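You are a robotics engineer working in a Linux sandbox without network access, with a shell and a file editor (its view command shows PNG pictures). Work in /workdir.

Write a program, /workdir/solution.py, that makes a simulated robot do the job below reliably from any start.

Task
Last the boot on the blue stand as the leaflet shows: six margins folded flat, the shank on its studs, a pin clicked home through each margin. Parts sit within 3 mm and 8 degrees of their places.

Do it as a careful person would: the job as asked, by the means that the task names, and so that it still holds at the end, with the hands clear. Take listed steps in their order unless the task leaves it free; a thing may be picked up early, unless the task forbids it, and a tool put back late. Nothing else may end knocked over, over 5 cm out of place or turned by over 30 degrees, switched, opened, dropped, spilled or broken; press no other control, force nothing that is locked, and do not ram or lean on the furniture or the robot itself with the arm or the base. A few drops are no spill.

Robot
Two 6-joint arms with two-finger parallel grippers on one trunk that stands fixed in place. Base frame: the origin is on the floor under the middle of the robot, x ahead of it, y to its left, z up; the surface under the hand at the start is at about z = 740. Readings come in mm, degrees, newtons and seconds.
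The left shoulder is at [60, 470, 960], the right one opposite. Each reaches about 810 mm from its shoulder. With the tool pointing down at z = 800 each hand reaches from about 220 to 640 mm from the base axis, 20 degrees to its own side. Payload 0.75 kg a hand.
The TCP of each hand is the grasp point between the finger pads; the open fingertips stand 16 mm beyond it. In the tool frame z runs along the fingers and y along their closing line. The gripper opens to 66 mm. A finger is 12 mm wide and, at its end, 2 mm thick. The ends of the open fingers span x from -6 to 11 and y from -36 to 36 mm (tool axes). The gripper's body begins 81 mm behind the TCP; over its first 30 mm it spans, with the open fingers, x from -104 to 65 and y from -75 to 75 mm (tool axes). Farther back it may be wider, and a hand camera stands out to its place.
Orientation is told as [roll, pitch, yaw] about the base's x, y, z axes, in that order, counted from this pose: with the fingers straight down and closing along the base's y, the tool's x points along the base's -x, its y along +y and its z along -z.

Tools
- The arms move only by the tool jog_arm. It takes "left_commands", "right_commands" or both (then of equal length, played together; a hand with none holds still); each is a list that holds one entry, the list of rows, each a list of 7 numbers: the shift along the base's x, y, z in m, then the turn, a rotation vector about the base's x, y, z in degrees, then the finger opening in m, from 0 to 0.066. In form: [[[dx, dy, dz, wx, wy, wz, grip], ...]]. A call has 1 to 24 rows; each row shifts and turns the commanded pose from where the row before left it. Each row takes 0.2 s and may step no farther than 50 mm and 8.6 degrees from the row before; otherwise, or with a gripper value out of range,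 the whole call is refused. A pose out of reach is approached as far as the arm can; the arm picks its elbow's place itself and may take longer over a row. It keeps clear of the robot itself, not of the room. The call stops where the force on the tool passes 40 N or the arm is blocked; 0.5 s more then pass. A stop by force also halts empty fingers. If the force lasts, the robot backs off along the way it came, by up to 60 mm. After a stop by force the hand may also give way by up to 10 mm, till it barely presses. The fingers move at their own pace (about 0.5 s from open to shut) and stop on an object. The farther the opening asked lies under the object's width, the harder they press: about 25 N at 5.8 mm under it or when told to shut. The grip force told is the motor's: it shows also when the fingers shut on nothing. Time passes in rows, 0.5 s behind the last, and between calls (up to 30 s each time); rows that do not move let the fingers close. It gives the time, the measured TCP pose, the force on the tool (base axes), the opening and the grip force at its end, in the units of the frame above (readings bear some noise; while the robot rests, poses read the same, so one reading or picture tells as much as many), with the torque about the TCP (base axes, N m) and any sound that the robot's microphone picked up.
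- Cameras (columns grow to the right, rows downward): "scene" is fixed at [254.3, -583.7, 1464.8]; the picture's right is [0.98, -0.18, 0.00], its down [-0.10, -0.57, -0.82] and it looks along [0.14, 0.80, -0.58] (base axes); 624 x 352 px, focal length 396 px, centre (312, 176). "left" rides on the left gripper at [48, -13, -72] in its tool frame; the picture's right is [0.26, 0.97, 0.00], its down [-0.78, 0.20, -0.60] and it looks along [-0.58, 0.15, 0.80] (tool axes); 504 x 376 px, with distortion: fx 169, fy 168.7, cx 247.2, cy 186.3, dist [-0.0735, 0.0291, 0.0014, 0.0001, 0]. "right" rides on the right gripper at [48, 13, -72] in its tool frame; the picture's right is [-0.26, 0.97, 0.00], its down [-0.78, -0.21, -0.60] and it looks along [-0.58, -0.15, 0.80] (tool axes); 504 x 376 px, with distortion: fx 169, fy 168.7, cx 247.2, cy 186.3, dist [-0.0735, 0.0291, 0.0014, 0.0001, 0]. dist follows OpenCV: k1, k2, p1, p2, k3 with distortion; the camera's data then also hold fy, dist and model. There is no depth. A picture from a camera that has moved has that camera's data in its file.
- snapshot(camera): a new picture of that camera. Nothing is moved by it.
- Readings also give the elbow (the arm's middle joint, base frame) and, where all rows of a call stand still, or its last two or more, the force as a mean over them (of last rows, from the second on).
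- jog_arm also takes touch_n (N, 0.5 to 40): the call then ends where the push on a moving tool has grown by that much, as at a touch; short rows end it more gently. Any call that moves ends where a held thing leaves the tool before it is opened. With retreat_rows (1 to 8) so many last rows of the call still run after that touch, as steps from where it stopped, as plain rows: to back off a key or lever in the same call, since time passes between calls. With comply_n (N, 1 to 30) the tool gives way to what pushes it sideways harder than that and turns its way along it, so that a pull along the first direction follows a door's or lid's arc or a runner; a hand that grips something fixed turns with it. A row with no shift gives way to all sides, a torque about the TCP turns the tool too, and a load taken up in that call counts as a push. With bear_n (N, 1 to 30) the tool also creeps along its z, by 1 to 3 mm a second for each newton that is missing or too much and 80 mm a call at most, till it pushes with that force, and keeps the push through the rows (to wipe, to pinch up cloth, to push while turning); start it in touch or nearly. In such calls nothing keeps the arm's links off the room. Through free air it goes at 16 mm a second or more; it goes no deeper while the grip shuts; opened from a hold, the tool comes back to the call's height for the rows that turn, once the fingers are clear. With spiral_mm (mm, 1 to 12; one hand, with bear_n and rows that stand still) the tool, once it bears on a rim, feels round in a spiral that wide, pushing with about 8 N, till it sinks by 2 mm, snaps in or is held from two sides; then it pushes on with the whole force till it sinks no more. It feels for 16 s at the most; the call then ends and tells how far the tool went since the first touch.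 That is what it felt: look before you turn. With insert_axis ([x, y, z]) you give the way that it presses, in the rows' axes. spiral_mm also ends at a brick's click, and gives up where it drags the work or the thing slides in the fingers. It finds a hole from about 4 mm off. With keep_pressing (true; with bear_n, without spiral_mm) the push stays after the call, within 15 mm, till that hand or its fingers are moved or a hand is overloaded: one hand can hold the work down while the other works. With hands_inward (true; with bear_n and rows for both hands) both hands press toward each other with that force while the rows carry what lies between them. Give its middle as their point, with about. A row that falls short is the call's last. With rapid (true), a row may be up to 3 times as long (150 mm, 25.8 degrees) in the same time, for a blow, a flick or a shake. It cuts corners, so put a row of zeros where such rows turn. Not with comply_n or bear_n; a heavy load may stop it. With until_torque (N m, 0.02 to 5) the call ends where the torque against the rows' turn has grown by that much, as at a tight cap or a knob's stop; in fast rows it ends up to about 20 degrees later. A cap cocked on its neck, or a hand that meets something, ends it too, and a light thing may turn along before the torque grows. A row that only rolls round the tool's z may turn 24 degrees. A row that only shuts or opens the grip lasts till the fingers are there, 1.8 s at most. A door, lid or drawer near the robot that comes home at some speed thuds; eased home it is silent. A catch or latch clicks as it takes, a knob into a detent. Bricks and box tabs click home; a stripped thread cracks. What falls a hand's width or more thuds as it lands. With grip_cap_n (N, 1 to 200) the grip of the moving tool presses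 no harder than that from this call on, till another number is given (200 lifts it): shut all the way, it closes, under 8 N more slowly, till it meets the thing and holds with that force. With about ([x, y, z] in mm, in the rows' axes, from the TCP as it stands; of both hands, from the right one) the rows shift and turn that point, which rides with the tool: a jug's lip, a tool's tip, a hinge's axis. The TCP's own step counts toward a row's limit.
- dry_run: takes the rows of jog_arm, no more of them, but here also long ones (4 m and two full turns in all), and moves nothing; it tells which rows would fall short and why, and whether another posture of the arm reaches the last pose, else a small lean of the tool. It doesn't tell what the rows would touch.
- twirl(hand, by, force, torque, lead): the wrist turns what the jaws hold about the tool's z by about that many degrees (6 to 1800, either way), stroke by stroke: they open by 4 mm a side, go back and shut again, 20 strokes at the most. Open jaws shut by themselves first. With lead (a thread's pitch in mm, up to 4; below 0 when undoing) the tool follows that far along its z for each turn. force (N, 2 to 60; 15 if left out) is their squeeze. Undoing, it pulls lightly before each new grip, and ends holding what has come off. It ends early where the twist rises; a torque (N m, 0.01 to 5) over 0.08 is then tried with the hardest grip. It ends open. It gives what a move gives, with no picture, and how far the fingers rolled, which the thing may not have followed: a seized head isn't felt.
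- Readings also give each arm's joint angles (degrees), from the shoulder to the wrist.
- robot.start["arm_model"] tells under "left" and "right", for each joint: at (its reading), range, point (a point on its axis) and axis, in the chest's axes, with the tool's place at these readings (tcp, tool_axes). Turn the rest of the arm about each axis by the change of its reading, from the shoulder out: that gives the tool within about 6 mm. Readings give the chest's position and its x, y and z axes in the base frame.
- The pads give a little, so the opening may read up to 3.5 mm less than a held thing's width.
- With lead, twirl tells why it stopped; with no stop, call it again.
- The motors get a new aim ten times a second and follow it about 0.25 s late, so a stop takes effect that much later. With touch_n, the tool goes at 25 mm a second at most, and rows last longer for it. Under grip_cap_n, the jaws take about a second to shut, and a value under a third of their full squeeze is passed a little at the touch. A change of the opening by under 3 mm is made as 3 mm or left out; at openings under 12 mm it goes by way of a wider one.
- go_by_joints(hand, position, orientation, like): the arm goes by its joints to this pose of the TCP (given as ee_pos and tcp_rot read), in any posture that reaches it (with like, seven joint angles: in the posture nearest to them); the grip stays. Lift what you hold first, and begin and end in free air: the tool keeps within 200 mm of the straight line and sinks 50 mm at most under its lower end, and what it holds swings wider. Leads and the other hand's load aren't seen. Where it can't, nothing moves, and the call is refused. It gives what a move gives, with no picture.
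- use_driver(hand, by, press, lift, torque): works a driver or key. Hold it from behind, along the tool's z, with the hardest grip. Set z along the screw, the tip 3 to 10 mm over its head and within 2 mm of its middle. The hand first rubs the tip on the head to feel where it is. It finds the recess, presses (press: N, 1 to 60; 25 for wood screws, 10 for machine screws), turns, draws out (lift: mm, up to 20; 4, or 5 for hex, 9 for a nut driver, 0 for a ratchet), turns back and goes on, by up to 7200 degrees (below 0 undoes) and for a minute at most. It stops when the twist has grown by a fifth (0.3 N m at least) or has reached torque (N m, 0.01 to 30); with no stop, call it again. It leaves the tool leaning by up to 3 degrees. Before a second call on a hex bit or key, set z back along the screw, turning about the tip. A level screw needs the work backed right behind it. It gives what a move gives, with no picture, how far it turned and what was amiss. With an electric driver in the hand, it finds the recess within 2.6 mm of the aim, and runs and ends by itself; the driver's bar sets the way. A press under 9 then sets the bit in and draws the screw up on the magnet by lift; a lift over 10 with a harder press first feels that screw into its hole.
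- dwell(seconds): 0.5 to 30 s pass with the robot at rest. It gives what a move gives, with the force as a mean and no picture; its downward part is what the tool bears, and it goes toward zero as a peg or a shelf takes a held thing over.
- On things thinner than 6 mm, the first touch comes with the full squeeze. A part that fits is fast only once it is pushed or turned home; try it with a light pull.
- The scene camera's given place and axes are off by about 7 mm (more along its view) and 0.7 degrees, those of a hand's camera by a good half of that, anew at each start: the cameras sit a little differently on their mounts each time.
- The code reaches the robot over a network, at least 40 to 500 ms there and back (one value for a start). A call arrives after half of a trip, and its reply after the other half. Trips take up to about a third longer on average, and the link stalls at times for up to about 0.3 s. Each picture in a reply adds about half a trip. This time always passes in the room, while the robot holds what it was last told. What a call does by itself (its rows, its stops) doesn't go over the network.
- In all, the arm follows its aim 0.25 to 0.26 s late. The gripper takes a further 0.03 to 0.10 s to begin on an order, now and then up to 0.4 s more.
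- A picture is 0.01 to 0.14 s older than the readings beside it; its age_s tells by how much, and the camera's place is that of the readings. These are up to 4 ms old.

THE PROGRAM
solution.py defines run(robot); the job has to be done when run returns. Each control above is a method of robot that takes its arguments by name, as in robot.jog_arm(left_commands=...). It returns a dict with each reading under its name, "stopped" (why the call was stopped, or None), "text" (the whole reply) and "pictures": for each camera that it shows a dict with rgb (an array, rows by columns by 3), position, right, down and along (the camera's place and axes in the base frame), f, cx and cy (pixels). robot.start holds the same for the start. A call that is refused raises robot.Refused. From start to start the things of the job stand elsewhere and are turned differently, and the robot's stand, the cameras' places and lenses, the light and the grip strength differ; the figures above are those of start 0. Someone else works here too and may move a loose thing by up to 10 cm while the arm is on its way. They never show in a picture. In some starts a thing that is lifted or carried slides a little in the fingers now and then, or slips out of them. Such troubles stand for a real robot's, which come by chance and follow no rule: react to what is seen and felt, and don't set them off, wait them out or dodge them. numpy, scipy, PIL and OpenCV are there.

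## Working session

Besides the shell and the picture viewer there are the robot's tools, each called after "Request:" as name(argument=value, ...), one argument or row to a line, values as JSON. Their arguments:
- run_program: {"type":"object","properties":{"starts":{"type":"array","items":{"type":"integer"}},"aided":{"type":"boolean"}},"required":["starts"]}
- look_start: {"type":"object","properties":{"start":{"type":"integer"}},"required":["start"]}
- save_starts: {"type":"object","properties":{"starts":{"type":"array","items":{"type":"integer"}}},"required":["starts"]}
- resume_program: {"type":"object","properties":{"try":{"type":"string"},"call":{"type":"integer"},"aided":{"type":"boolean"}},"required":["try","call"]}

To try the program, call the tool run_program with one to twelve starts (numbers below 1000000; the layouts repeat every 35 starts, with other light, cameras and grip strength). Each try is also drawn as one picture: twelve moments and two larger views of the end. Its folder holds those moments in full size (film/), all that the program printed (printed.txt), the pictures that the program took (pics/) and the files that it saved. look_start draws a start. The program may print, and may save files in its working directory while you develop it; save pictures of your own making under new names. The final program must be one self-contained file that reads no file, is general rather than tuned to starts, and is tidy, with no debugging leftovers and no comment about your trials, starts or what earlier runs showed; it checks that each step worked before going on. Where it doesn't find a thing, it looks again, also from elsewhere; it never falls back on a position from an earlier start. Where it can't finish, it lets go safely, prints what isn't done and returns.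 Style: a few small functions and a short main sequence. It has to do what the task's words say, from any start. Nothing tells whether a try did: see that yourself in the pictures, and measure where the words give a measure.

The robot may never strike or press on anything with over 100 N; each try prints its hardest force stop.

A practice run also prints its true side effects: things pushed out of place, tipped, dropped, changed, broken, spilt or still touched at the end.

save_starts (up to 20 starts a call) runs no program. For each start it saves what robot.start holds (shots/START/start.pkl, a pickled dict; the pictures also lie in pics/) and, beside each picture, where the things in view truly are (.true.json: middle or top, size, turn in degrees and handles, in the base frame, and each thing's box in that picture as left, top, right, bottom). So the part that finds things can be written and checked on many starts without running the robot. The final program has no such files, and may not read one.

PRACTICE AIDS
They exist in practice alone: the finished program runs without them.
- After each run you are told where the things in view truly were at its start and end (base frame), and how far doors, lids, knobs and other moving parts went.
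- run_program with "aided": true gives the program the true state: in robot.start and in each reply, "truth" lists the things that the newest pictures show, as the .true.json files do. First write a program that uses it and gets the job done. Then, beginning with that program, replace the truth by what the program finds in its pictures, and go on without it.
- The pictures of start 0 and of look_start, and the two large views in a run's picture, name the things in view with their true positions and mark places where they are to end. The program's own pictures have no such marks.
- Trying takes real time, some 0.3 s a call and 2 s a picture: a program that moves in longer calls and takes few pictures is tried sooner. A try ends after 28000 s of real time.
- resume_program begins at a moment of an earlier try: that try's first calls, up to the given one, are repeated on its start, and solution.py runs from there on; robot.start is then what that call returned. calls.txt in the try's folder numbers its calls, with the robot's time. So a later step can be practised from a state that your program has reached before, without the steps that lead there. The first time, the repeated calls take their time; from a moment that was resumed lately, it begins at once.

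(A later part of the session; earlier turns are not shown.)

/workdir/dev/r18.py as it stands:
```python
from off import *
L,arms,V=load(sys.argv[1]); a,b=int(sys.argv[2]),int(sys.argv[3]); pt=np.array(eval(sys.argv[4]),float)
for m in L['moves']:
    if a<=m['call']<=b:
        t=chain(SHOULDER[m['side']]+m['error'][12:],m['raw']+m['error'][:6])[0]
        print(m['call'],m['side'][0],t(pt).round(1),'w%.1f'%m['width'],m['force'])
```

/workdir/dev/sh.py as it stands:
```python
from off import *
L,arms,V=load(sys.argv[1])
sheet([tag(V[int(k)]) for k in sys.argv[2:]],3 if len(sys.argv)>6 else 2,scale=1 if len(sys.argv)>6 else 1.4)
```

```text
[345 690s] END real 514 s, cpu 32 s, 73 pictures

start 238: the program ran to its end; ended at 730 s after 340 calls; force stops 0; side effects: none; picture: runs/035_start238/film.png
truly, at the start (base frame, mm): steel shank middle [493.0, -20.0, 762.0], turned -90.0 degrees; red lasting pin middle [641.0, 188.0, 746.0], turned 139.0 degrees; red lasting pin middle [579.0, -53.0, 746.0], turned 180.0 degrees; red lasting pin middle [293.0, -52.0, 746.0], turned -97.0 degrees; red lasting pin middle [555.0, 67.0, 746.0], turned -35.0 degrees; red lasting pin middle [458.0, 11.0, 752.0], turned -27.0 degrees; red lasting pin middle [309.0, 31.0, 746.0], turned 5.0 degrees; near ball margin middle [424.0, 171.0, 926.0], turned to 77.9 degrees (shut 0.0, open 80.0); near waist margin middle [430.0, 224.0, 926.0], turned to 75.9 degrees (shut 0.0, open 80.0); near heel margin middle [434.0, 277.0, 926.0], turned to 77.1 degrees (shut 0.0, open 80.0); far ball margin middle [500.0, 171.0, 926.0], turned to 76.6 degrees (shut 0.0, open 80.0); far waist margin middle [496.0, 224.0, 926.0], turned to 74.1 degrees (shut 0.0,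 open 80.0); far heel margin middle [492.0, 277.0, 926.0], turned to 74.5 degrees (shut 0.0, open 80.0); pin block middle [448.0, -20.0, 750.0], turned -90.0 degrees; orange heel lift middle [460.0, -270.0, 744.0], turned -88.0 degrees
truly, at the end (base frame, mm): steel shank middle [317.0, 132.0, 742.0], turned -103.0 degrees; red lasting pin middle [350.0, 313.0, 746.0], turned -10.0 degrees; red lasting pin middle [349.0, 89.0, 746.0], turned -171.0 degrees; red lasting pin middle [293.0, -52.0, 746.0], turned -97.0 degrees; red lasting pin middle [384.0, -119.0, 746.0], turned 170.0 degrees; red lasting pin middle [346.0, 222.0, 746.0], turned -168.0 degrees; red lasting pin middle [309.0, 31.0, 746.0], turned 5.0 degrees; near heel margin middle [434.0, 277.0, 926.0], turned to 77.1 degrees (shut 0.0, open 80.0); press bar middle [338.0, -545.0, 746.0], turned -90.0 degrees; near waist margin middle [430.0, 224.0, 926.0], turned to 75.9 degrees (shut 0.0, open 80.0); brown heel lift middle [369.0, -360.0, 744.0], turned -100.0 degrees; far waist margin middle [496.0, 224.0, 926.0], turned to 74.1 degrees (shut 0.0, open 80.0); near ball margin middle [424.0, 171.0, 926.0], turned to 77.9 degrees (shut 0.0, open 80.0); orange flannel middle [404.0, 609.0, 759.0], its own corners [[319.0, 605.0, 741.0], [412.0, 541.0, 742.0], [508.0, 608.0, 742.0], [342.0, 697.0, 745.0]], 30% lying open; far ball margin middle [500.0, 171.0, 926.0], turned to 76.6 degrees (shut 0.0, open 80.0); orange heel lift middle [460.0, -270.0, 744.0], turned -88.0 degrees
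truly, parts that move: near ball margin turns from 0 (shut) to 80 (open) degrees: 77.9 at the start, 77.9 to 77.9 on the way, 77.9 at the end; near waist margin turns from 0 (shut) to 80 (open) degrees: 75.9 at the start, 75.9 to 75.9 on the way, 75.9 at the end; near heel margin turns from 0 (shut) to 80 (open) degrees: 77.1 at the start, 77.1 to 77.1 on the way, 77.1 at the end; far ball margin turns from 0 (shut) to 80 (open) degrees: 76.6 at the start, 76.6 to 76.6 on the way, 76.6 at the end; far waist margin turns from 0 (shut) to 80 (open) degrees: 74.1 at the start, 74.1 to 74.1 on the way, 74.1 at the end; far heel margin turns from 0 (shut) to 80 (open) degrees: 74.5 at the start, 74.5 to 74.5 on the way, 74.5 at the end
n the pin)
[285 622s] spot_pin v59 by [-0.5  1.8  0. ] 
[295 635s]   touch left [748.7, 747.6, 747.4]
[298 639s] take left h-3 t25 w21.4 held [ 2.2  3.9 10.9] a-25 TRUE [458.0, 11.0, 752.0] y-26.0 t90
[303 651s]   touch left [743.3, 743.1]
[306 656s] lay_down left h40 t26 [350.1 235.3 746. ] y-76 e0
[335 717s] survey v72 shank [503.4 -17.4 762. ] y-93 e0 block [495.5 -22.4 762. ] y-91 e0 pins [[354.0, 95.0, 746.0], [391.0, -113.0, 748.0], [299.0, -46.0, 748.0], [308.0, 31.0, 747.0], [350.0, 229.0, 745.0], [355.0, 309.0, 746.0]]
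[340 730s] DONE
[340 730s] END real 525 s, cpu 32 s, 73 pictures

start 273: the program ran to its end; ended at 764 s after 383 calls; force stops 0; side effects: none; picture: runs/035_start273/film.png
truly, at the start (base frame, mm): steel shank middle [493.0, -20.0, 762.0], turned -90.0 degrees; red lasting pin middle [641.0, 188.0, 746.0], turned 139.0 degrees; red lasting pin middle [579.0, -53.0, 746.0], turned 180.0 degrees; red lasting pin middle [293.0, -52.0, 746.0], turned -97.0 degrees; red lasting pin middle [555.0, 67.0, 746.0], turned -35.0 degrees; red lasting pin middle [458.0, 11.0, 752.0], turned -27.0 degrees; red lasting pin middle [309.0, 31.0, 746.0], turned 5.0 degrees; near ball margin middle [424.0, 171.0, 926.0], turned to 77.9 degrees (shut 0.0, open 80.0); near waist margin middle [430.0, 224.0, 926.0], turned to 75.9 degrees (shut 0.0, open 80.0); near heel margin middle [434.0, 277.0, 926.0], turned to 77.1 degrees (shut 0.0, open 80.0); far ball margin middle [500.0, 171.0, 926.0], turned to 76.6 degrees (shut 0.0, open 80.0); far waist margin middle [496.0, 224.0, 926.0], turned to 74.1 degrees (shut 0.0, open 80.0); far heel margin middle [492.0, 277.0, 926.0], turned to 74.5 degrees (shut 0.0, open 80.0); pin block middle [448.0, -20.0, 750.0], turned -90.0 degrees; orange heel lift middle [460.0, -270.0, 744.0], turned -88.0 degrees
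truly, at the end (base frame, mm): steel shank middle [382.0, -117.0, 742.0], turned 140.0 degrees; red lasting pin middle [344.0, 309.0, 746.0], turned 170.0 degrees; red lasting pin middle [349.0, 86.0, 746.0], turned -171.0 degrees; red lasting pin middle [293.0, -52.0, 746.0], turned -97.0 degrees; red lasting pin middle [315.0, 160.0, 746.0], turned -144.0 degrees; red lasting pin middle [354.0, 223.0, 746.0], turned 15.0 degrees; red lasting pin middle [309.0, 31.0, 746.0], turned 5.0 degrees; near heel margin middle [434.0, 277.0, 926.0], turned to 77.1 degrees (shut 0.0, open 80.0); press bar middle [338.0, -545.0, 746.0], turned -90.0 degrees; near waist margin middle [430.0, 224.0, 926.0], turned to 75.9 degrees (shut 0.0, open 80.0); brown heel lift middle [369.0, -360.0, 744.0], turned -100.0 degrees; far waist margin middle [496.0, 224.0, 926.0], turned to 74.1 degrees (shut 0.0, open 80.0); near ball margin middle [424.0, 171.0, 926.0], turned to 77.9 degrees (shut 0.0, open 80.0); orange flannel middle [404.0, 609.0, 759.0], its own corners [[319.0, 605.0, 741.0], [412.0, 541.0, 742.0], [508.0, 608.0, 742.0], [342.0, 697.0, 745.0]], 30% lying open; far ball margin middle [500.0, 171.0, 926.0], turned to 76.6 degrees (shut 0.0, open 80.0); orange heel lift middle [460.0, -270.0, 744.0], turned -88.0 degrees
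truly, parts that move: near ball margin turns from 0 (shut) to 80 (open) degrees: 77.9 at the start, 77.9 to 77.9 on the way, 77.9 at the end; near waist margin turns from 0 (shut) to 80 (open) degrees: 75.9 at the start, 75.9 to 75.9 on the way, 75.9 at the end; near heel margin turns from 0 (shut) to 80 (open) degrees: 77.1 at the start, 77.1 to 77.1 on the way, 77.1 at the end; far ball margin turns from 0 (shut) to 80 (open) degrees: 76.6 at the start, 76.6 to 76.6 on the way, 76.6 at the end; far waist margin turns from 0 (shut) to 80 (open) degrees: 74.1 at the start, 74.1 to 74.1 on the way, 74.1 at the end; far heel margin turns from 0 (shut) to 80 (open) degrees: 74.5 at the start, 74.5 to 74.5 on the way, 74.5 at the end
 a grip on the pin)
[328 665s] spot_pin v68 by [-0.3  1.3  0. ] 
[338 676s]   touch left [746.5, 746.4]
[341 680s] take left h-4 t25 w21.1 held [ 6.   8.4 10.4] a-24 TRUE [460.0, 9.0, 752.0] y-26.0 t90
[346 692s]   touch left [743.4, 743.3]
[349 696s] lay_down left h40 t24 [350.5 234.  746. ] y-75 e0
[378 752s] survey v81 shank [497.8 -21.4 762. ] y-93 e0 block [498.  -30.7 762. ] y-91 e0 pins [[352.0, 89.0, 746.0], [297.0, -48.0, 747.0], [357.0, 227.0, 746.0], [306.0, 29.0, 746.0], [316.0, 164.0, 746.0], [348.0, 303.0, 747.0]]
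[383 764s] DONE
[383 764s] END real 563 s, cpu 35 s, 82 pictures

start 169: the program ran to its end; ended at 443 s after 228 calls; force stops 0; side effects: none; picture: runs/035_start169/film.png
truly, at the start (base frame, mm): steel shank middle [443.0, 80.0, 762.0], turned -90.0 degrees; red lasting pin middle [423.0, 4.0, 746.0], turned 140.0 degrees; red lasting pin middle [535.0, -8.0, 746.0], turned 118.0 degrees; near heel margin middle [384.0, 377.0, 926.0], turned to 77.1 degrees (shut 0.0, open 80.0); near waist margin middle [380.0, 324.0, 926.0], turned to 75.9 degrees (shut 0.0, open 80.0); far heel margin middle [442.0, 377.0, 926.0], turned to 74.5 degrees (shut 0.0, open 80.0); far waist margin middle [446.0, 324.0, 926.0], turned to 74.1 degrees (shut 0.0, open 80.0); near ball margin middle [374.0, 271.0, 926.0], turned to 77.9 degrees (shut 0.0, open 80.0); far ball margin middle [450.0, 271.0, 926.0], turned to 76.6 degrees (shut 0.0, open 80.0); press bar middle [288.0, -445.0, 746.0], turned -90.0 degrees; brass wing nut middle [528.0, -385.0, 750.0], turned -110.0 degrees; orange heel lift middle [320.0, -630.0, 744.0], turned -83.0 degrees; black top piece middle [498.0, -630.0, 744.0], turned -91.0 degrees; heel leaflet middle [692.0, -445.0, 873.0], turned -90.0 degrees; brown heel lift middle [319.0, -260.0, 744.0], turned -100.0 degrees; cream heel lift middle [500.0, -260.0, 744.0], turned -100.0 degrees
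truly, at the end (base frame, mm): steel shank middle [297.0, -15.0, 742.0], turned -80.0 degrees; red lasting pin middle [423.0, 4.0, 746.0], turned 140.0 degrees; red lasting pin middle [281.0, 90.0, 746.0], turned 82.0 degrees; red lasting pin middle [535.0, -8.0, 746.0], turned 118.0 degrees; red lasting pin middle [403.0, -52.0, 746.0], turned 70.0 degrees; red lasting pin middle [299.0, 201.0, 746.0], turned -9.0 degrees; red lasting pin middle [291.0, 146.0, 746.0], turned 63.0 degrees; near heel margin middle [384.0, 377.0, 926.0], turned to 77.1 degrees (shut 0.0, open 80.0); near waist margin middle [380.0, 324.0, 926.0], turned to 75.9 degrees (shut 0.0, open 80.0); far heel margin middle [442.0, 377.0, 926.0], turned to 74.5 degrees (shut 0.0, open 80.0); near ball margin middle [374.0, 271.0, 926.0], turned to 77.9 degrees (shut 0.0, open 80.0); far waist margin middle [446.0, 324.0, 926.0], turned to 74.1 degrees (shut 0.0, open 80.0); far ball margin middle [450.0, 271.0, 926.0], turned to 76.6 degrees (shut 0.0, open 80.0); press bar middle [288.0, -445.0, 746.0], turned -90.0 degrees; orange heel lift middle [320.0, -630.0, 744.0], turned -83.0 degrees; brown heel lift middle [319.0, -260.0, 744.0], turned -100.0 degrees
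truly, parts that move: near heel margin turns from 0 (shut) to 80 (open) degrees: 77.1 at the start, 77.1 to 77.1 on the way, 77.1 at the end; near waist margin turns from 0 (shut) to 80 (open) degrees: 75.9 at the start, 75.9 to 75.9 on the way, 75.9 at the end; far heel margin turns from 0 (shut) to 80 (open) degrees: 74.5 at the start, 74.5 to 74.5 on the way, 74.5 at the end; far waist margin turns from 0 (shut) to 80 (open) degrees: 74.1 at the start, 74.1 to 74.1 on the way, 74.1 at the end; near ball margin turns from 0 (shut) to 80 (open) degrees: 77.9 at the start, 77.9 to 77.9 on the way, 77.9 at the end; far ball margin turns from 0 (shut) to 80 (open) degrees: 76.6 at the start, 76.6 to 76.6 on the way, 76.6 at the end
 open 0 -27:-10.3 10:0.3 11:0.8 11:1.4 12:2.0 12:2.7 13:3.5 14:4.4 14:5.0 15:6.0 15:6.7 16:7.6 17:8.1
[184 354s] take right h88 t55 w10.7 held [ 0.1 -0.  11.4] a35 TRUE [340.0, 50.0, 764.0] y38.0 t0
[191 372s]   touch right [743.2, 743.0]
[194 376s] lay_down right h159 t-33 [396.  -49.2 746. ] y-21 e0
[223 431s] survey v48 shank [442.6  80.4 762. ] y-87 e0 block [444.7  69.5 762. ] y-95 e0 pins [[537.0, -14.0, 747.0], [298.0, 197.0, 747.0], [428.0, 1.0, 747.0], [398.0, -49.0, 747.0], [289.0, 143.0, 748.0], [280.0, 86.0, 748.0]]
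[228 443s] DONE
[228 443s] END real 341 s, cpu 22 s, 49 pictures

start 239: the program ran to its end; ended at 455 s after 223 calls; force stops 0; side effects: none; picture: runs/035_start239/film.png
truly, at the start (base frame, mm): steel shank middle [443.0, 80.0, 762.0], turned -90.0 degrees; red lasting pin middle [423.0, 4.0, 746.0], turned 140.0 degrees; red lasting pin middle [281.0, 90.0, 746.0], turned 82.0 degrees; red lasting pin middle [535.0, -8.0, 746.0], turned 118.0 degrees; red lasting pin middle [340.0, 49.0, 764.0], turned 38.0 degrees; red lasting pin middle [528.0, 159.0, 746.0], turned -1.0 degrees; red lasting pin middle [291.0, 146.0, 746.0], turned 63.0 degrees; near ball margin middle [374.0, 271.0, 926.0], turned to 77.9 degrees (shut 0.0, open 80.0); near waist margin middle [380.0, 324.0, 926.0], turned to 75.9 degrees (shut 0.0, open 80.0); far ball margin middle [450.0, 271.0, 926.0], turned to 76.6 degrees (shut 0.0, open 80.0); near heel margin middle [384.0, 377.0, 926.0], turned to 77.1 degrees (shut 0.0, open 80.0); far waist margin middle [446.0, 324.0, 926.0], turned to 74.1 degrees (shut 0.0, open 80.0); far heel margin middle [442.0, 377.0, 926.0], turned to 74.5 degrees (shut 0.0, open 80.0); pin block middle [398.0, 80.0, 750.0], turned -90.0 degrees; orange heel lift middle [410.0, -170.0, 744.0], turned -88.0 degrees; brown heel lift middle [319.0, -260.0, 744.0], turned -100.0 degrees
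truly, at the end (base frame, mm): steel shank middle [298.0, -18.0, 742.0], turned -80.0 degrees; red lasting pin middle [423.0, 4.0, 746.0], turned 140.0 degrees; red lasting pin middle [281.0, 90.0, 746.0], turned 82.0 degrees; red lasting pin middle [535.0, -8.0, 746.0], turned 118.0 degrees; red lasting pin middle [400.0, -52.0, 746.0], turned 68.0 degrees; red lasting pin middle [299.0, 202.0, 746.0], turned -9.0 degrees; red lasting pin middle [291.0, 146.0, 746.0], turned 63.0 degrees; near heel margin middle [384.0, 377.0, 926.0], turned to 77.1 degrees (shut 0.0, open 80.0); near waist margin middle [380.0, 324.0, 926.0], turned to 75.9 degrees (shut 0.0, open 80.0); far heel margin middle [442.0, 377.0, 926.0], turned to 74.5 degrees (shut 0.0, open 80.0); far waist margin middle [446.0, 324.0, 926.0], turned to 74.1 degrees (shut 0.0, open 80.0); far ball margin middle [450.0, 271.0, 926.0], turned to 76.6 degrees (shut 0.0, open 80.0); press bar middle [288.0, -445.0, 746.0], turned -90.0 degrees; orange heel lift middle [319.0, -630.0, 744.0], turned -83.0 degrees; brown heel lift middle [319.0, -260.0, 744.0], turned -100.0 degrees; brass wing nut middle [528.0, -385.0, 750.0], turned -110.0 degrees
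truly, parts that move: near ball margin turns from 0 (shut) to 80 (open) degrees: 77.9 at the start, 77.9 to 77.9 on the way, 77.9 at the end; near waist margin turns from 0 (shut) to 80 (open) degrees: 75.9 at the start, 75.9 to 75.9 on the way, 75.9 at the end; far ball margin turns from 0 (shut) to 80 (open) degrees: 76.6 at the start, 76.6 to 76.6 on the way, 76.6 at the end; near heel margin turns from 0 (shut) to 80 (open) degrees: 77.1 at the start, 77.1 to 77.1 on the way, 77.1 at the end; far waist margin turns from 0 (shut) to 80 (open) degrees: 74.1 at the start, 74.1 to 74.1 on the way, 74.1 at the end; far heel margin turns from 0 (shut) to 80 (open) degrees: 74.5 at the start, 74.5 to 74.5 on the way, 74.5 at the end
27:-9.8 10:0.3 11:0.8 11:1.5 12:2.2 12:3.0 13:3.8 14:4.6 14:5.6 15:7.0 15:8.0 16:9.3 17:10.8 17:42.8
[179 364s] take right h90 t55 w10.5 held [ 2.1 -0.  11.5] a35 TRUE [340.0, 49.0, 764.0] y38.0 t0
[186 383s]   touch right [744.7, 744.7]
[189 387s] lay_down right h160 t-35 [394.1 -50.1 746. ] y-20 e0
[218 443s] survey v48 shank [441.9  79.5 762. ] y-87 e0 block [443.3  70.5 762. ] y-94 e0 pins [[536.0, -14.0, 747.0], [298.0, 197.0, 747.0], [428.0, -0.0, 747.0], [395.0, -50.0, 747.0], [288.0, 142.0, 748.0], [279.0, 86.0, 748.0]]
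[223 455s] DONE
[223 455s] END real 373 s, cpu 22 s, 49 pictures

start 194: the program ran to its end; ended at 1203 s after 559 calls; force stops 0; side effects: none; picture: runs/035_start194/film.png
truly, at the start (base frame, mm): steel shank middle [547.0, -5.0, 762.0], turned -83.0 degrees; red lasting pin middle [384.0, -32.0, 746.0], turned 30.0 degrees; red lasting pin middle [455.0, -128.0, 746.0], turned -17.0 degrees; red lasting pin middle [644.0, 73.0, 746.0], turned 100.0 degrees; red lasting pin middle [364.0, 5.0, 746.0], turned -5.0 degrees; red lasting pin middle [510.0, 22.0, 752.0], turned 15.0 degrees; red lasting pin middle [350.0, 205.0, 746.0], turned -112.0 degrees; near ball margin middle [474.0, 171.0, 926.0], turned to 77.9 degrees (shut 0.0, open 80.0); near waist margin middle [480.0, 224.0, 926.0], turned to 75.9 degrees (shut 0.0, open 80.0); near heel margin middle [484.0, 277.0, 926.0], turned to 77.1 degrees (shut 0.0, open 80.0); far waist margin middle [546.0, 224.0, 926.0], turned to 74.1 degrees (shut 0.0, open 80.0); far ball margin middle [550.0, 171.0, 926.0], turned to 76.6 degrees (shut 0.0, open 80.0); far heel margin middle [542.0, 277.0, 926.0], turned to 74.5 degrees (shut 0.0, open 80.0); pin block middle [502.0, -10.0, 750.0], turned -83.0 degrees; orange heel lift middle [510.0, -270.0, 744.0], turned -88.0 degrees; brown heel lift middle [419.0, -360.0, 744.0], turned -100.0 degrees
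truly, at the end (base frame, mm): steel shank middle [544.0, 22.0, 762.0], turned -79.0 degrees; red lasting pin middle [384.0, -32.0, 746.0], turned 30.0 degrees; red lasting pin middle [455.0, -128.0, 746.0], turned -17.0 degrees; red lasting pin middle [587.0, 6.0, 746.0], turned -162.0 degrees; red lasting pin middle [364.0, 5.0, 746.0], turned -5.0 degrees; red lasting pin middle [503.0, 37.0, 752.0], turned -168.0 degrees; red lasting pin middle [350.0, 205.0, 746.0], turned -112.0 degrees; pin block middle [499.0, 5.0, 750.0], turned -78.0 degrees; lasting leaflet middle [783.0, -19.0, 873.0], turned -95.0 degrees; black top piece middle [598.0, -270.0, 744.0], turned -98.0 degrees; orange heel lift middle [510.0, -270.0, 744.0], turned -88.0 degrees; far ball margin middle [550.0, 171.0, 926.0], turned to 76.6 degrees (shut 0.0, open 80.0); near ball margin middle [474.0, 171.0, 926.0], turned to 77.9 degrees (shut 0.0, open 80.0); far waist margin middle [546.0, 224.0, 926.0], turned to 74.1 degrees (shut 0.0, open 80.0); near waist margin middle [480.0, 224.0, 926.0], turned to 75.9 degrees (shut 0.0, open 80.0); cream heel lift middle [600.0, -361.0, 744.0], turned -100.0 degrees
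truly, parts that move: near ball margin turns from 0 (shut) to 80 (open) degrees: 77.9 at the start, 77.9 to 77.9 on the way, 77.9 at the end; near waist margin turns from 0 (shut) to 80 (open) degrees: 75.9 at the start, 75.9 to 75.9 on the way, 75.9 at the end; near heel margin turns from 0 (shut) to 80 (open) degrees: 77.1 at the start, 77.1 to 77.1 on the way, 77.1 at the end; far waist margin turns from 0 (shut) to 80 (open) degrees: 74.1 at the start, 74.1 to 74.1 on the way, 74.1 at the end; far ball margin turns from 0 (shut) to 80 (open) degrees: 76.6 at the start, 76.6 to 76.6 on the way, 76.6 at the end; far heel margin turns from 0 (shut) to 80 (open) degrees: 74.5 at the start, 74.5 to 74.5 on the way, 74.5 at the end
^^^^^^
  File "solution.py", line 1701, in main
    persist(gather, room, attempts=4)
    ~~~~~~~^^^^^^^^^^^^^^^^^^^^^^^^^^
  File "solution.py", line 1547, in persist
    return step(room, *details)
  File "solution.py", line 1618, in g
    try: r = f(*a, **k)
             ~^^^^^^^^^
  File "solution.py", line 1318, in gather
    grip = take_rake(room)
  File "solution.py", line 1260, in take_rake
    raise Trouble('the right hand gets no grip on the end of the shank')
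<run_path>.Trouble: the right hand gets no grip on the end of the shank

[559 1203s] END real 849 s, cpu 66 s, 143 pictures

start 177: the program ran to its end; ended at 473 s after 243 calls; force stops 0; side effects: none; picture: runs/035_start177/film.png
truly, at the start (base frame, mm): steel shank middle [475.0, -90.0, 762.0], turned -87.0 degrees; red lasting pin middle [407.0, 48.0, 750.0], turned -144.0 degrees; red lasting pin middle [286.0, 0.0, 746.0], turned -175.0 degrees; red lasting pin middle [547.0, 81.0, 746.0], turned -146.0 degrees; red lasting pin middle [445.0, -209.0, 746.0], turned -38.0 degrees; red lasting pin middle [517.0, -198.0, 746.0], turned 174.0 degrees; red lasting pin middle [539.0, -56.0, 746.0], turned -90.0 degrees; near ball margin middle [424.0, 121.0, 926.0], turned to 77.9 degrees (shut 0.0, open 80.0); near waist margin middle [430.0, 174.0, 926.0], turned to 75.9 degrees (shut 0.0, open 80.0); near heel margin middle [434.0, 227.0, 926.0], turned to 77.1 degrees (shut 0.0, open 80.0); far ball margin middle [500.0, 121.0, 926.0], turned to 76.6 degrees (shut 0.0, open 80.0); far waist margin middle [496.0, 174.0, 926.0], turned to 74.1 degrees (shut 0.0, open 80.0); far heel margin middle [492.0, 227.0, 926.0], turned to 74.5 degrees (shut 0.0, open 80.0); pin block middle [430.0, -93.0, 750.0], turned -87.0 degrees; orange heel lift middle [460.0, -320.0, 744.0], turned -88.0 degrees
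truly, at the end (base frame, mm): steel shank middle [313.0, 44.0, 742.0], turned -61.0 degrees; red lasting pin middle [407.0, 48.0, 750.0], turned -144.0 degrees; red lasting pin middle [286.0, 0.0, 746.0], turned -175.0 degrees; red lasting pin middle [347.0, 75.0, 746.0], turned 10.0 degrees; red lasting pin middle [445.0, -209.0, 746.0], turned -38.0 degrees; red lasting pin middle [517.0, -198.0, 746.0], turned 174.0 degrees; red lasting pin middle [539.0, -56.0, 746.0], turned -90.0 degrees; near heel margin middle [434.0, 227.0, 926.0], turned to 77.1 degrees (shut 0.0, open 80.0); brown heel lift middle [369.0, -410.0, 744.0], turned -100.0 degrees; press bar middle [338.0, -595.0, 746.0], turned -90.0 degrees; orange flannel middle [404.0, 560.0, 759.0], its own corners [[318.0, 555.0, 741.0], [412.0, 491.0, 742.0], [508.0, 558.0, 742.0], [341.0, 647.0, 745.0]], 30% lying open; near waist margin middle [430.0, 174.0, 926.0], turned to 75.9 degrees (shut 0.0, open 80.0); orange heel lift middle [460.0, -320.0, 744.0], turned -88.0 degrees; far waist margin middle [496.0, 174.0, 926.0], turned to 74.1 degrees (shut 0.0, open 80.0); near ball margin middle [424.0, 121.0, 926.0], turned to 77.9 degrees (shut 0.0, open 80.0); cream heel lift middle [550.0, -410.0, 744.0], turned -100.0 degrees
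truly, parts that move: near ball margin turns from 0 (shut) to 80 (open) degrees: 77.9 at the start, 77.9 to 77.9 on the way, 77.9 at the end; near waist margin turns from 0 (shut) to 80 (open) degrees: 75.9 at the start, 75.9 to 75.9 on the way, 75.9 at the end; near heel margin turns from 0 (shut) to 80 (open) degrees: 77.1 at the start, 77.1 to 77.1 on the way, 77.1 at the end; far ball margin turns from 0 (shut) to 80 (open) degrees: 76.6 at the start, 76.6 to 76.6 on the way, 76.6 at the end; far waist margin turns from 0 (shut) to 80 (open) degrees: 74.1 at the start, 74.1 to 74.1 on the way, 74.1 at the end; far heel margin turns from 0 (shut) to 80 (open) degrees: 74.5 at the start, 74.5 to 74.5 on the way, 74.5 at the end
[195 387s]   best_shank 1 2.42 [486.1 -84.7 762. ] y-86 e0
[195 387s] spot_shank v51 by [0. 0. 0.]
[201 394s] take right h94 t20 w11.8 held [ 4.3  0.  15. ] a-20 TRUE [476.0, -90.0, 762.0] y-87.0 t0
[205 402s]   touch right [742.1, 742.1]
[208 406s] lay_down right h120 t20 [322.7  48.3 742. ] y-60 e0
[238 462s] survey v64 shank [485.2 -86.3 762. ] y-87 e0 block [485.1 -84.9 762. ] y-86 e0 pins [[411.0, 49.0, 749.0], [451.0, -201.0, 746.0], [533.0, -193.0, 747.0], [547.0, -44.0, 748.0], [355.0, 84.0, 746.0], [301.0, 5.0, 746.0]]
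[243 473s] DONE
[243 473s] END real 370 s, cpu 29 s, 65 pictures
```

```bash
cd /workdir; for n in 192 227 194; do echo "== $n"; grep '^\[' runs/035_start$n/printed.txt | grep -v 'best_shank\|spot_pin\|depth\|heard: snap\|calibrate' | sed 's/ pins \[.*\(\[[56][0-9][0-9]\.0, -\?[0-9]\{1,2\}\.0, 74[0-9]\.0\]\).*/ far \1/; s/shaft \[[^]]*\]//' | cut -c1-170; done
```

```text
== 192
[57 108s] survey v26 shank [542.3 -18.  762. ] y-87 e0 block [542.9 -18.1 762. ] y-90 e0 far [590.0, 64.0, 746.0]
[57 108s] cheapest cost 12.6 (the right camera gets no view)
[59 118s] cheapest cost 16.1 (the right camera gets no view)
[61 122s] locate_pin v28 [588.9  62.5 746.4] y-174 e0  TRUE [583.0, 60.0, 746.0] y-174.0 t90
[67 140s] locate_shank v30 [542.8 -18.5 761. ] y-89 e0 TRUE [543.0, -20.0, 762.0] y-90.0 t0
[70 148s] spot_shank v31 by [0. 0. 0.]
[87 164s] take right h-89 t-42 w12.2 held [35.8  0.  39.7] a-138 TRUE [543.0, -20.0, 762.0] y-90.0 t0
[87 164s] cheapest cost 13.6 (the rake does not reach the pin)
[94 180s]   touch right [740.4, 740.3]
[105 205s]   touch right [740.1, 735.2, 735.2]
[122 235s]   touch right [744.1, 737.2, 731.4, 729.8, 729.7]
[127 248s] rake [589.  63. 746.]
[166 321s] survey v44 shank [544.4 -17.3 762. ] y-93 e0 block [543. -18. 762.] y-90 e0 far [584.0, 17.0, 747.0]
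[174 349s] locate_pin v47 [583.4  15.3 747.9] y120 e0  TRUE [581.0, 19.0, 746.0] y30.0 t90
[187 363s]   touch right [746.8, 746.2, 746.0]
[191 368s] take NOT HELD right h40 t45
[197 385s]   TROUBLE in locate_pin a pin is not plain to see
[229 445s] survey v63 shank [546.  -19.1 762. ] y-69 e0 block [537.1 -23.4 762. ] y-90 e0 far [651.0, 41.0, 747.0]
[229 445s] cheapest cost 14.2 (the right camera gets no view)
[231 453s] cheapest cost 17.3 (the right camera gets no view)
[233 457s] cheapest cost 18.4 (the right camera gets no view)
[236 465s] cheapest cost 24.5 (the right camera gets no view)
[238 471s] locate_pin v67 [651.1  39.6 747.4] y-90 e0  TRUE [651.0, 44.0, 746.0] y1.0 t90
[244 488s] locate_shank v69 [547.4 -20.1 761. ] y-69 e0 TRUE [548.0, -21.0, 762.0] y-70.0 t0
[244 488s]   TROUBLE in cheapest the shank cannot serve as a rake
[265 527s] cheapest cost 13.5 (the left camera gets no view)
[277 547s] survey v82 shank [546.  -19.1 762. ] y-69 e0 block [536.4 -23.4 762. ] y-91 e0 far [650.0, 42.0, 747.0]
[277 547s] cheapest cost 14.2 (the right camera gets no view)
[279 556s] cheapest cost 17.5 (the right camera gets no view)
[281 560s] cheapest cost 18.6 (the right camera gets no view)
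[284 568s] locate_pin v85 [650.6  38.6 747.8] y-91 e0  TRUE [651.0, 44.0, 746.0] y1.0 t90
[290 584s] locate_shank v87 [547.9 -19.9 761. ] y-69 e0 TRUE [548.0, -21.0, 762.0] y-70.0 t0
[290 584s]   TROUBLE in cheapest the shank cannot serve as a rake
[323 644s] survey v100 shank [546.  -19.1 762. ] y-69 e0 block [537.  -23.2 762. ] y-90 e0 far [651.0, 41.0, 747.0]
[323 644s] cheapest cost 14.2 (the right camera gets no view)
[325 652s] cheapest cost 17.3 (the right camera gets no view)
[327 656s] cheapest cost 18.4 (the right camera gets no view)
[330 664s] cheapest cost 24.3 (the right camera gets no view)
[332 670s] locate_pin v104 [651.2  39.6 747.5] y-90 e0  TRUE [651.0, 44.0, 746.0] y1.0 t90
[338 687s] locate_shank v106 [547.7 -19.5 761. ] y-69 e0 TRUE [548.0, -21.0, 762.0] y-70.0 t0
[338 687s]   TROUBLE in cheapest the shank cannot serve as a rake
[338 687s] END real 528 s, cpu 47 s, 107 pictures
== 227
[57 120s] survey v26 shank [542.7 -18.1 762. ] y-87 e0 block [543.3 -18.1 762. ] y-90 e0 far [590.0, 64.0, 746.0]
[57 120s] cheapest cost 12.4 (the right camera gets no view)
[59 131s] cheapest cost 15.6 (the right camera gets no view)
[61 135s] locate_pin v28 [587.   59.9 747.2] y-174 e0  TRUE [583.0, 60.0, 746.0] y-174.0 t90
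[67 154s] locate_shank v30 [543.7 -18.5 760. ] y-89 e0 TRUE [543.0, -20.0, 762.0] y-90.0 t0
[70 163s] spot_shank v31 by [0. 0. 0.]
[84 178s] take right h-89 t-42 w12.2 held [34.1  0.  39.6] a-138 TRUE [543.0, -20.0, 762.0] y-90.0 t0
[84 178s] cheapest cost 13.2 (the rake does not reach the pin)
[92 197s]   touch right [739.5, 739.5]
[109 229s]   touch right [739.9, 733.3, 733.3]
[125 260s]   touch right [738.1, 732.0, 729.7, 729.5]
[130 274s] rake [587.  60. 747.]
[176 360s] survey v44 shank [544.6 -16.  762. ] y-87 e0 block [543.9 -18.  762. ] y-90 e0 far [582.0, 13.0, 747.0]
[184 389s] fit_pin miss 0.71 [581.7  11.  748.7] y111 e0
[184 389s] locate_pin v47 [581.7  11.  748.7] y111 e0  TRUE [580.0, 17.0, 746.0] y19.0 t90
[197 404s]   touch right [738.9, 738.6]
[201 410s] take NOT HELD right h31 t45
[207 428s]   TROUBLE in locate_pin a pin is not plain to see
[239 494s] survey v63 shank [511.5 -22.8 762. ] y-141 e0 block [508.1  -9.9 762. ] y-120 e0 far [625.0, 31.0, 746.0]
[239 494s] cheapest cost 12.0 (the right camera gets no view)
[241 504s] cheapest cost 12.8 (the right camera gets no view)
[244 512s] cheapest cost 18.5 (the right camera gets no view)
[247 522s] locate_pin v66 [624.4  29.3 746.7] y90 e0  TRUE [625.0, 34.0, 746.0] y0.0 t90
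[252 534s] locate_shank v68 [514.  -22.8 760. ] y-142 e0 TRUE [513.0, -24.0, 762.0] y-143.0 t0
[252 534s]   TROUBLE in cheapest the shank cannot serve as a rake
[273 576s] cheapest cost 13.3 (the left camera gets no view)
[285 599s] survey v81 shank [511.5 -22.8 762. ] y-141 e0 block [508.   -8.9 762. ] y-120 e0 far [624.0, 31.0, 747.0]
[288 611s] cheapest cost 12.8 (the right camera gets no view)
[291 618s] locate_pin v83 [623.4  28.3 747.4] y89 e0  TRUE [625.0, 34.0, 746.0] y0.0 t90
[297 637s] locate_shank v85 [514.  -22.8 760. ] y-142 e0 TRUE [513.0, -24.0, 762.0] y-143.0 t0
[297 637s]   TROUBLE in cheapest the shank cannot serve as a rake
[330 704s] survey v98 shank [513.1 -21.5 762. ] y-141 e0 block [508.8  -9.7 762. ] y-120 e0 far [624.0, 31.0, 747.0]
[330 704s] cheapest cost 12.0 (the right camera gets no view)
[332 714s] cheapest cost 12.8 (the right camera gets no view)
[335 721s] locate_pin v100 [623.5  28.2 747.1] y87 e0  TRUE [625.0, 34.0, 746.0] y0.0 t90
[341 740s] locate_shank v102 [514.  -22.7 760. ] y-142 e0 TRUE [513.0, -24.0, 762.0] y-143.0 t0
[341 740s]   TROUBLE in cheapest the shank cannot serve as a rake
[341 740s] END real 552 s, cpu 46 s, 103 pictures
== 194
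[57 119s] survey v26 shank [542.6  -1.8 762. ] y-81 e0 block [544.6  -2.2 762. ] y-83 e0 far [641.0, 70.0, 746.0]
[57 119s] cheapest cost 15.9 (the right camera gets no view)
[59 129s] cheapest cost 18.8 (the right camera gets no view)
[61 135s] locate_pin v28 [643.1  73.5 746. ] y95 e0  TRUE [644.0, 73.0, 746.0] y100.0 t90
[67 152s] locate_shank v30 [544.1  -1.6 761. ] y-83 e0 TRUE [547.0, -5.0, 762.0] y-83.0 t0
[70 160s] spot_shank v31 by [0.5 0.  0. ]
[80 173s] take right h-83 t-42 w12.1 held [34.5 -0.  39.8] a-137 TRUE [547.0, -5.0, 762.0] y-83.0 t0
[80 173s] cheapest cost 38.5 (the rake does not reach the pin)
[87 191s]   touch right [740.6, 740.5]
[99 217s]   touch right [735.3, 735.1]
[104 231s] rake [643.  74. 746.]
[144 313s] survey v44 shank [544.6  -1.4 762. ] y-81 e0 block [543.9  -2.1 762. ] y-83 e0 far [621.0, 59.0, 746.0]
[144 313s] cheapest cost 13.8 (the right camera gets no view)
[146 322s] cheapest cost 16.7 (the right camera gets no view)
[148 327s] cheapest cost 18.2 (the right camera gets no view)
[151 336s] locate_pin v47 [622.2  61.9 745.5] y92 e0  TRUE [624.0, 62.0, 746.0] y-176.0 t90
[157 353s] locate_shank v49 [546.4   0.3 762. ] y-83 e0 TRUE [549.0, -3.0, 762.0] y-83.0 t0
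[160 361s] spot_shank v50 by [0.5 0.  0. ]
[176 379s] take right h-83 t-42 w12.1 held [33.8  0.  39.8] a-138 TRUE [549.0, -3.0, 762.0] y-83.0 t0
[176 379s] cheapest cost 18.5 (the rake does not reach the pin)
[190 405s]   touch right [747.0, 745.8, 744.6, 740.9, 740.7]
[207 437s]   touch right [747.8, 745.1, 742.7, 742.6]
[221 466s]   touch right [741.5, 741.5]
[226 479s] rake [622.  62. 745.]
[263 559s] survey v63 shank [547.9   3.1 762. ] y-81 e0 block [544.   -1.6 762. ] y-83 e0 far [600.0, 44.0, 746.0]
[263 559s] cheapest cost 12.0 (the right camera gets no view)
[265 567s] cheapest cost 15.6 (the right camera gets no view)
[267 571s] locate_pin v65 [601.9  46.1 746.1] y92 e0  TRUE [603.0, 47.0, 746.0] y-176.0 t90
[273 590s] locate_shank v67 [548.9   3.8 761. ] y-83 e0 TRUE [552.0, 0.0, 762.0] y-83.0 t0
[273 590s] cheapest cost 13.7 (the shank cannot serve as a rake)
[276 599s] spot_shank v68 by [0. 0. 0.]
[280 604s]   TROUBLE in take the right arm does not reach that far
[312 671s] survey v81 shank [548.2   1.2 762. ] y-81 e0 block [544.   -1.6 762. ] y-83 e0 far [599.0, 45.0, 747.0]
[312 671s] cheapest cost 12.2 (the right camera gets no view)
[314 679s] cheapest cost 15.8 (the right camera gets no view)
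[316 683s] cheapest cost 17.0 (the right camera gets no view)
[319 693s] locate_pin v84 [601.9  45.9 745.7] y94 e0  TRUE [603.0, 47.0, 746.0] y-176.0 t90
[324 705s] locate_shank v86 [549.5   3.3 760. ] y-83 e0 TRUE [552.0, 0.0, 762.0] y-83.0 t0
[324 705s] cheapest cost 14.2 (the shank cannot serve as a rake)
[327 713s] spot_shank v87 by [-1.  -0.5  0. ]
[329 716s]   TROUBLE in take the right arm does not reach that far
[350 758s] cheapest cost 12.8 (the left camera gets no view)
[362 782s] survey v100 shank [546.3   0.8 762. ] y-81 e0 block [544.1  -2.3 762. ] y-83 e0 far [600.0, 44.0, 745.0]
[362 782s] cheapest cost 12.1 (the right camera gets no view)
[364 791s] cheapest cost 15.4 (the right camera gets no view)
[366 796s] cheapest cost 16.9 (the right camera gets no view)
[369 806s] locate_pin v103 [601.6  45.5 746. ] y93 e0  TRUE [603.0, 47.0, 746.0] y-176.0 t90
[374 817s] locate_shank v105 [548.9   3.7 761. ] y-84 e0 TRUE [552.0, 0.0, 762.0] y-83.0 t0
[374 817s] cheapest cost 12.5 (the shank cannot serve as a rake)
[377 826s] spot_shank v106 by [0. 0. 0.]
[396 847s] take right h-84 t-42 w11.8 held [33.5 -0.  40.6] a-138 TRUE [552.0, 0.0, 762.0] y-83.0 t0
[405 867s]   touch right [744.5]
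[416 892s]   touch right [742.6]
[427 918s]   touch right [738.1, 738.0]
[432 931s] rake [602.  45. 746.]
[464 992s] cheapest cost 12.8 (the left camera gets no view)
[476 1015s] survey v119 shank [506.6 173.8 921. ] y-159 e0 block [543.5   3.  762. ] y-82 e0 far [585.0, 3.0, 745.0]
[482 1038s] locate_pin v121 [586.1   4.5 746.8] y108 e0  TRUE [587.0, 6.0, 746.0] y-162.0 t90
[489 1060s]   TROUBLE in locate_shank the shank is not plain to see
[522 1126s] survey v136 shank [541.5   8.  762. ] y-87 e0 block [543.1   2.8 762. ] y-82 e0 far [585.0, 3.0, 747.0]
[531 1154s] locate_pin v139 [586.2   4.3 746.2] y106 e0  TRUE [587.0, 6.0, 746.0] y-162.0 t90
[537 1173s] locate_shank v141 [543.    8.1 762. ] y-84 e0 TRUE [546.0, 5.0, 762.0] y-85.0 t0
[540 1181s] spot_shank v142 by [0.5 0.5 0. ]
[559 1203s] take NOT HELD right h-84 t-42
[559 1203s]   TROUBLE in gather the right hand gets no grip on the end of the shank
[559 1203s] END real 849 s, cpu 66 s, 143 pictures
```

```bash
cd /workdir && for r in 033_start124 034_start159 035_start262 035_start297 035_start332 035_start177; do echo "== $r"; grep '^\[' runs/$r/printed.txt | grep  'rake \|TROUBLE\|take\|pull_out\|hold_block\|locate_pin v[0-9]* \[\(5[6-9]\|6\)\|TEXT' | grep -v 'snap\|cheapest cost' | sed 's/shaft \[[^]]*\]//; s/held \[[^]]*\]//' | cut -c1-190 | head -${N:-26} | awk '/take left h(8|9|10)[0-9]* t(15|-35)/{exit} {print}'; done
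```

```text
== 033_start124
[144 252s] take right h-83 t-42 w11.8  a-138 TRUE [547.0, -5.0, 762.0] y-83.0 t0
[171 304s] rake [640.  69. 746.]
[237 424s] take right h-83 t-42 w12.0  a-138 TRUE [547.0, -6.0, 762.0] y-84.0 t0
[281 505s] rake [605.  62. 747.]
[348 625s] take right h-83 t-42 w12.0  a-138 TRUE [544.0, -5.0, 762.0] y-84.0 t0
[379 690s] rake [585.  25. 747.]
[443 807s] take right h82 t40 w11.8  a-40 TRUE [543.0, -5.0, 762.0] y-83.0 t0
== 034_start159
[157 260s] take right h-83 t-42 w12.2  a-138 TRUE [547.0, -5.0, 762.0] y-83.0 t0
[178 306s] rake [640.  69. 746.]
[243 424s] take right h-84 t-42 w11.9  a-137 TRUE [550.0, -3.0, 762.0] y-84.0 t0
[286 501s] rake [605.  46. 746.]
[351 618s] take right h66 t40 w11.9  a-40 TRUE [550.0, 0.0, 762.0] y-84.0 t0
== 035_start262
[61 136s] locate_pin v28 [586.8  62.7 746.8] y-173 e0  TRUE [583.0, 60.0, 746.0] y-174.0 t90
[83 179s] take right h-89 t-42 w12.0  a-137 TRUE [543.0, -20.0, 762.0] y-90.0 t0
[133 280s] rake [587.  63. 747.]
[180 385s] locate_pin v46 [579.9  13.2 746.8] y103 e0  TRUE [580.0, 16.0, 746.0] y13.0 t90
[205 430s] take right h-90 t-42 w12.3  a-138 TRUE [544.0, -22.0, 762.0] y-90.0 t0
[232 488s] rake [580.  13. 747.]
[276 589s] locate_pin v64 [579.8 -35.3 748.4] y114 e0  TRUE [579.0, -33.0, 746.0] y23.0 t90
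[294 615s] take NOT HELD right h69 t55
[301 635s] locate_pin v67 [580.  -35.1 746.9] y113 e0  TRUE [579.0, -33.0, 746.0] y22.0 t90
[314 656s] take NOT HELD right h88 t55
[320 676s] locate_pin v70 [580.3 -34.4 746.3] y112 e0  TRUE [579.0, -33.0, 746.0] y22.0 t90
[336 701s] take right h12 t35 w30.6  a-29 TRUE [579.0, -33.0, 746.0] y22.0 t90
[351 741s]   TROUBLE in locate_shank the shank is not plain to see
[399 846s] take right h72 t30 w12.0  a-30 TRUE [517.0, -27.0, 762.0] y-93.0 t0
[431 920s] hold_block left h-20 t55 lever 0.52 at [446.2   6.3 764.2] F [-2.2, 5.7, 30.2]
[470 1007s] pull_out [487.5   3.7 814. ] y56 e-87 open 0 -27:-9.7 10:4.2 11:7.0 11:7.8 12:8.6 12:9.6 13:10.4 14:11.1 14:11.9 15:12.9 15:13.8 16:14.5 17:15.2
[471 1009s] take right h74 t55 w10.5  a35 TRUE [478.0, -6.0, 764.0] y165.0 t0
[489 1056s]   TROUBLE in locate_pin a pin is not plain to see
[542 1156s] take right h9 t25 w9.6  a154 TRUE [502.0, -72.0, 752.0] y168.0 t91
[543 1158s] TEXT ['stopped in row 1 (right hand): the held thing left the tool; the commanded pose is now the measured one']
[590 1254s]   TROUBLE in locate_pin a pin is not plain to see
[642 1352s] take NOT HELD right h27 t15
[663 1393s] take right h-153 t-15 w10.5  a16 TRUE [462.0, -114.0, 746.0] y-64.0 t90
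[724 1516s] take left h-141 t5 w12.0  a-5 TRUE [402.0, 66.0, 751.0] y-50.0 t90
== 035_start297
[61 120s] locate_pin v28 [585.5  59.4 746.8] y-175 e0  TRUE [583.0, 60.0, 746.0] y-174.0 t90
[81 158s] take right h-90 t-42 w11.8  a-138 TRUE [543.0, -20.0, 762.0] y-90.0 t0
[120 242s] rake [585.  59. 747.]
[167 338s] locate_pin v46 [580.   14.1 747.1] y116 e0  TRUE [580.0, 20.0, 746.0] y26.0 t90
[184 359s] take right h36 t45 w21.3  a130 TRUE [580.0, 20.0, 746.0] y26.0 t90
[215 408s] take right h69 t35 w11.8  a-35 TRUE [542.0, -32.0, 762.0] y-96.0 t0
[246 468s] hold_block right h101 t55 lever 0.66 at [483.1 -20.8 763.3] F [-7.1, -3.5, 31.6]
[288 555s] pull_out [495.3  -3.6 819.6] y-29 e-85 open 0 -27:-10.3 10:0.0 11:0.6 11:1.4 12:1.9 12:2.7 13:3.3 14:4.1 14:4.7 15:5.5 15:6.3 16:7.0 17:7.9 17:46.8
[289 557s] take left h-17 t55 w10.7  a35 TRUE [491.0, 7.0, 764.0] y172.0 t0
[322 617s] take right h-2 t25 w30.3  a146 TRUE [506.0, -62.0, 752.0] y172.0 t91
== 035_start332
[61 124s] locate_pin v28 [587.1  62.5 746.7] y-174 e0  TRUE [583.0, 60.0, 746.0] y-174.0 t90
[77 158s] take right h-90 t-42 w12.1  a-138 TRUE [543.0, -20.0, 762.0] y-90.0 t0
[118 244s] rake [587.  63. 747.]
[167 346s] locate_pin v47 [582.1  15.6 747.5] y119 e0  TRUE [581.0, 19.0, 746.0] y28.0 t90
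[184 365s] take NOT HELD right h39 t45
[191 384s]   TROUBLE in locate_pin a pin is not plain to see
[230 464s] locate_pin v66 [627.6  32.6 746.1] y79 e0  TRUE [629.0, 36.0, 746.0] y-10.0 t90
[251 500s] take right h-118 t-42 w11.8  a-138 TRUE [507.0, -9.0, 762.0] y-119.0 t0
[286 572s] rake [628.  33. 746.]
[331 666s] locate_pin v84 [580.4 -39.5 746. ] y83 e0  TRUE [582.0, -36.0, 746.0] y-7.0 t90
[344 686s] take right h71 t55 w10.7  a125 TRUE [582.0, -36.0, 746.0] y-7.0 t90
[373 735s] take right h62 t30 w11.8  a-31 TRUE [508.0, -8.0, 762.0] y-119.0 t0
[407 807s] hold_block left h-20 t56 lever 0.70 at [460.   57.9 763.8] F [-0.4, 3.8, 30.8]
[455 908s] pull_out [474.9  40.  786.6] y-115 e-89 open 0 -27:-9.4 10:0.8 11:2.0 11:3.5 12:5.3 12:7.1 13:8.1 14:8.7 14:9.7 15:10.3 15:11.1 16:11.6 17:12.5 17:13.2 18:14.0 19:14.8
[456 909s] take right h79 t55 w10.4  a35 TRUE [477.0, 41.0, 764.0] y143.0 t0
== 035_start177
[67 143s] locate_pin v29 [561.5  89.7 747.5] y-146 e0  TRUE [547.0, 81.0, 746.0] y-146.0 t90
[85 176s] take right h-86 t-42 w12.2  a-138 TRUE [475.0, -90.0, 762.0] y-87.0 t0
[118 243s] rake [561.  90. 747.]
[165 334s] locate_pin v47 [570.9  49.6 746.9] y-136 e0  TRUE [557.0, 40.0, 746.0] y-46.0 t90
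[180 357s] take right h56 t45 w10.5  a-46 TRUE [557.0, 40.0, 746.0] y-46.0 t90
[201 394s] take right h94 t20 w11.8  a-20 TRUE [476.0, -90.0, 762.0] y-87.0 t0
```

```bash
cd /workdir/dev && python sh.py 035_start227 46 47 48 49; python r18.py 035_start227 186 202 TIP
```

```text
187 r [575.4  18.4 758.2] w44.0 [3.1 3.3 3.8]
188 r [574.9  17.6 755.8] w44.0 [-5.3 -2.7  6.1]
189 r [576.7  19.2 758.8] w44.0 [-10.1 -12.6   7.2]
190 r [574.9  16.1 753.4] w44.0 [2.5 3.9 1.9]
191 r [575.5  15.9 754.9] w44.0 [-2.6 -2.1 -7.4]
192 r [577.1  17.5 757.4] w44.0 [-1.2 -0.4 -7.2]
193 r [577.3  18.  758.2] w44.0 [ 13.2  14.5 -10.3]
194 r [576.7  16.7 757.5] w44.0 [ 2.9  1.7 -7. ]
195 r [576.3  17.8 750.2] w44.0 [-14.5 -18.7   8.3]
196 r [575.6  16.4 742.3] w44.0 [-0.6 -1.1  6.8]
197 r [575.7  16.6 742. ] w43.7 [-10.6 -12.8  15.3]
198 r [576.   16.8 742.3] w43.7 [-10.8 -11.3  10. ]
199 r [577.2  18.5 743.8] w5.1 [-2.1 -1.2  5.2]
200 r [577.6  18.  743.6] w44.3 [-1.5 -0.3  3.6]
201 r [577.8  16.  768.6] w44.3 [ 17.3  19.6 -11.3]
202 r [562.3  -8.1 814.1] w65.9 [11.   9.5 -3.2]
```

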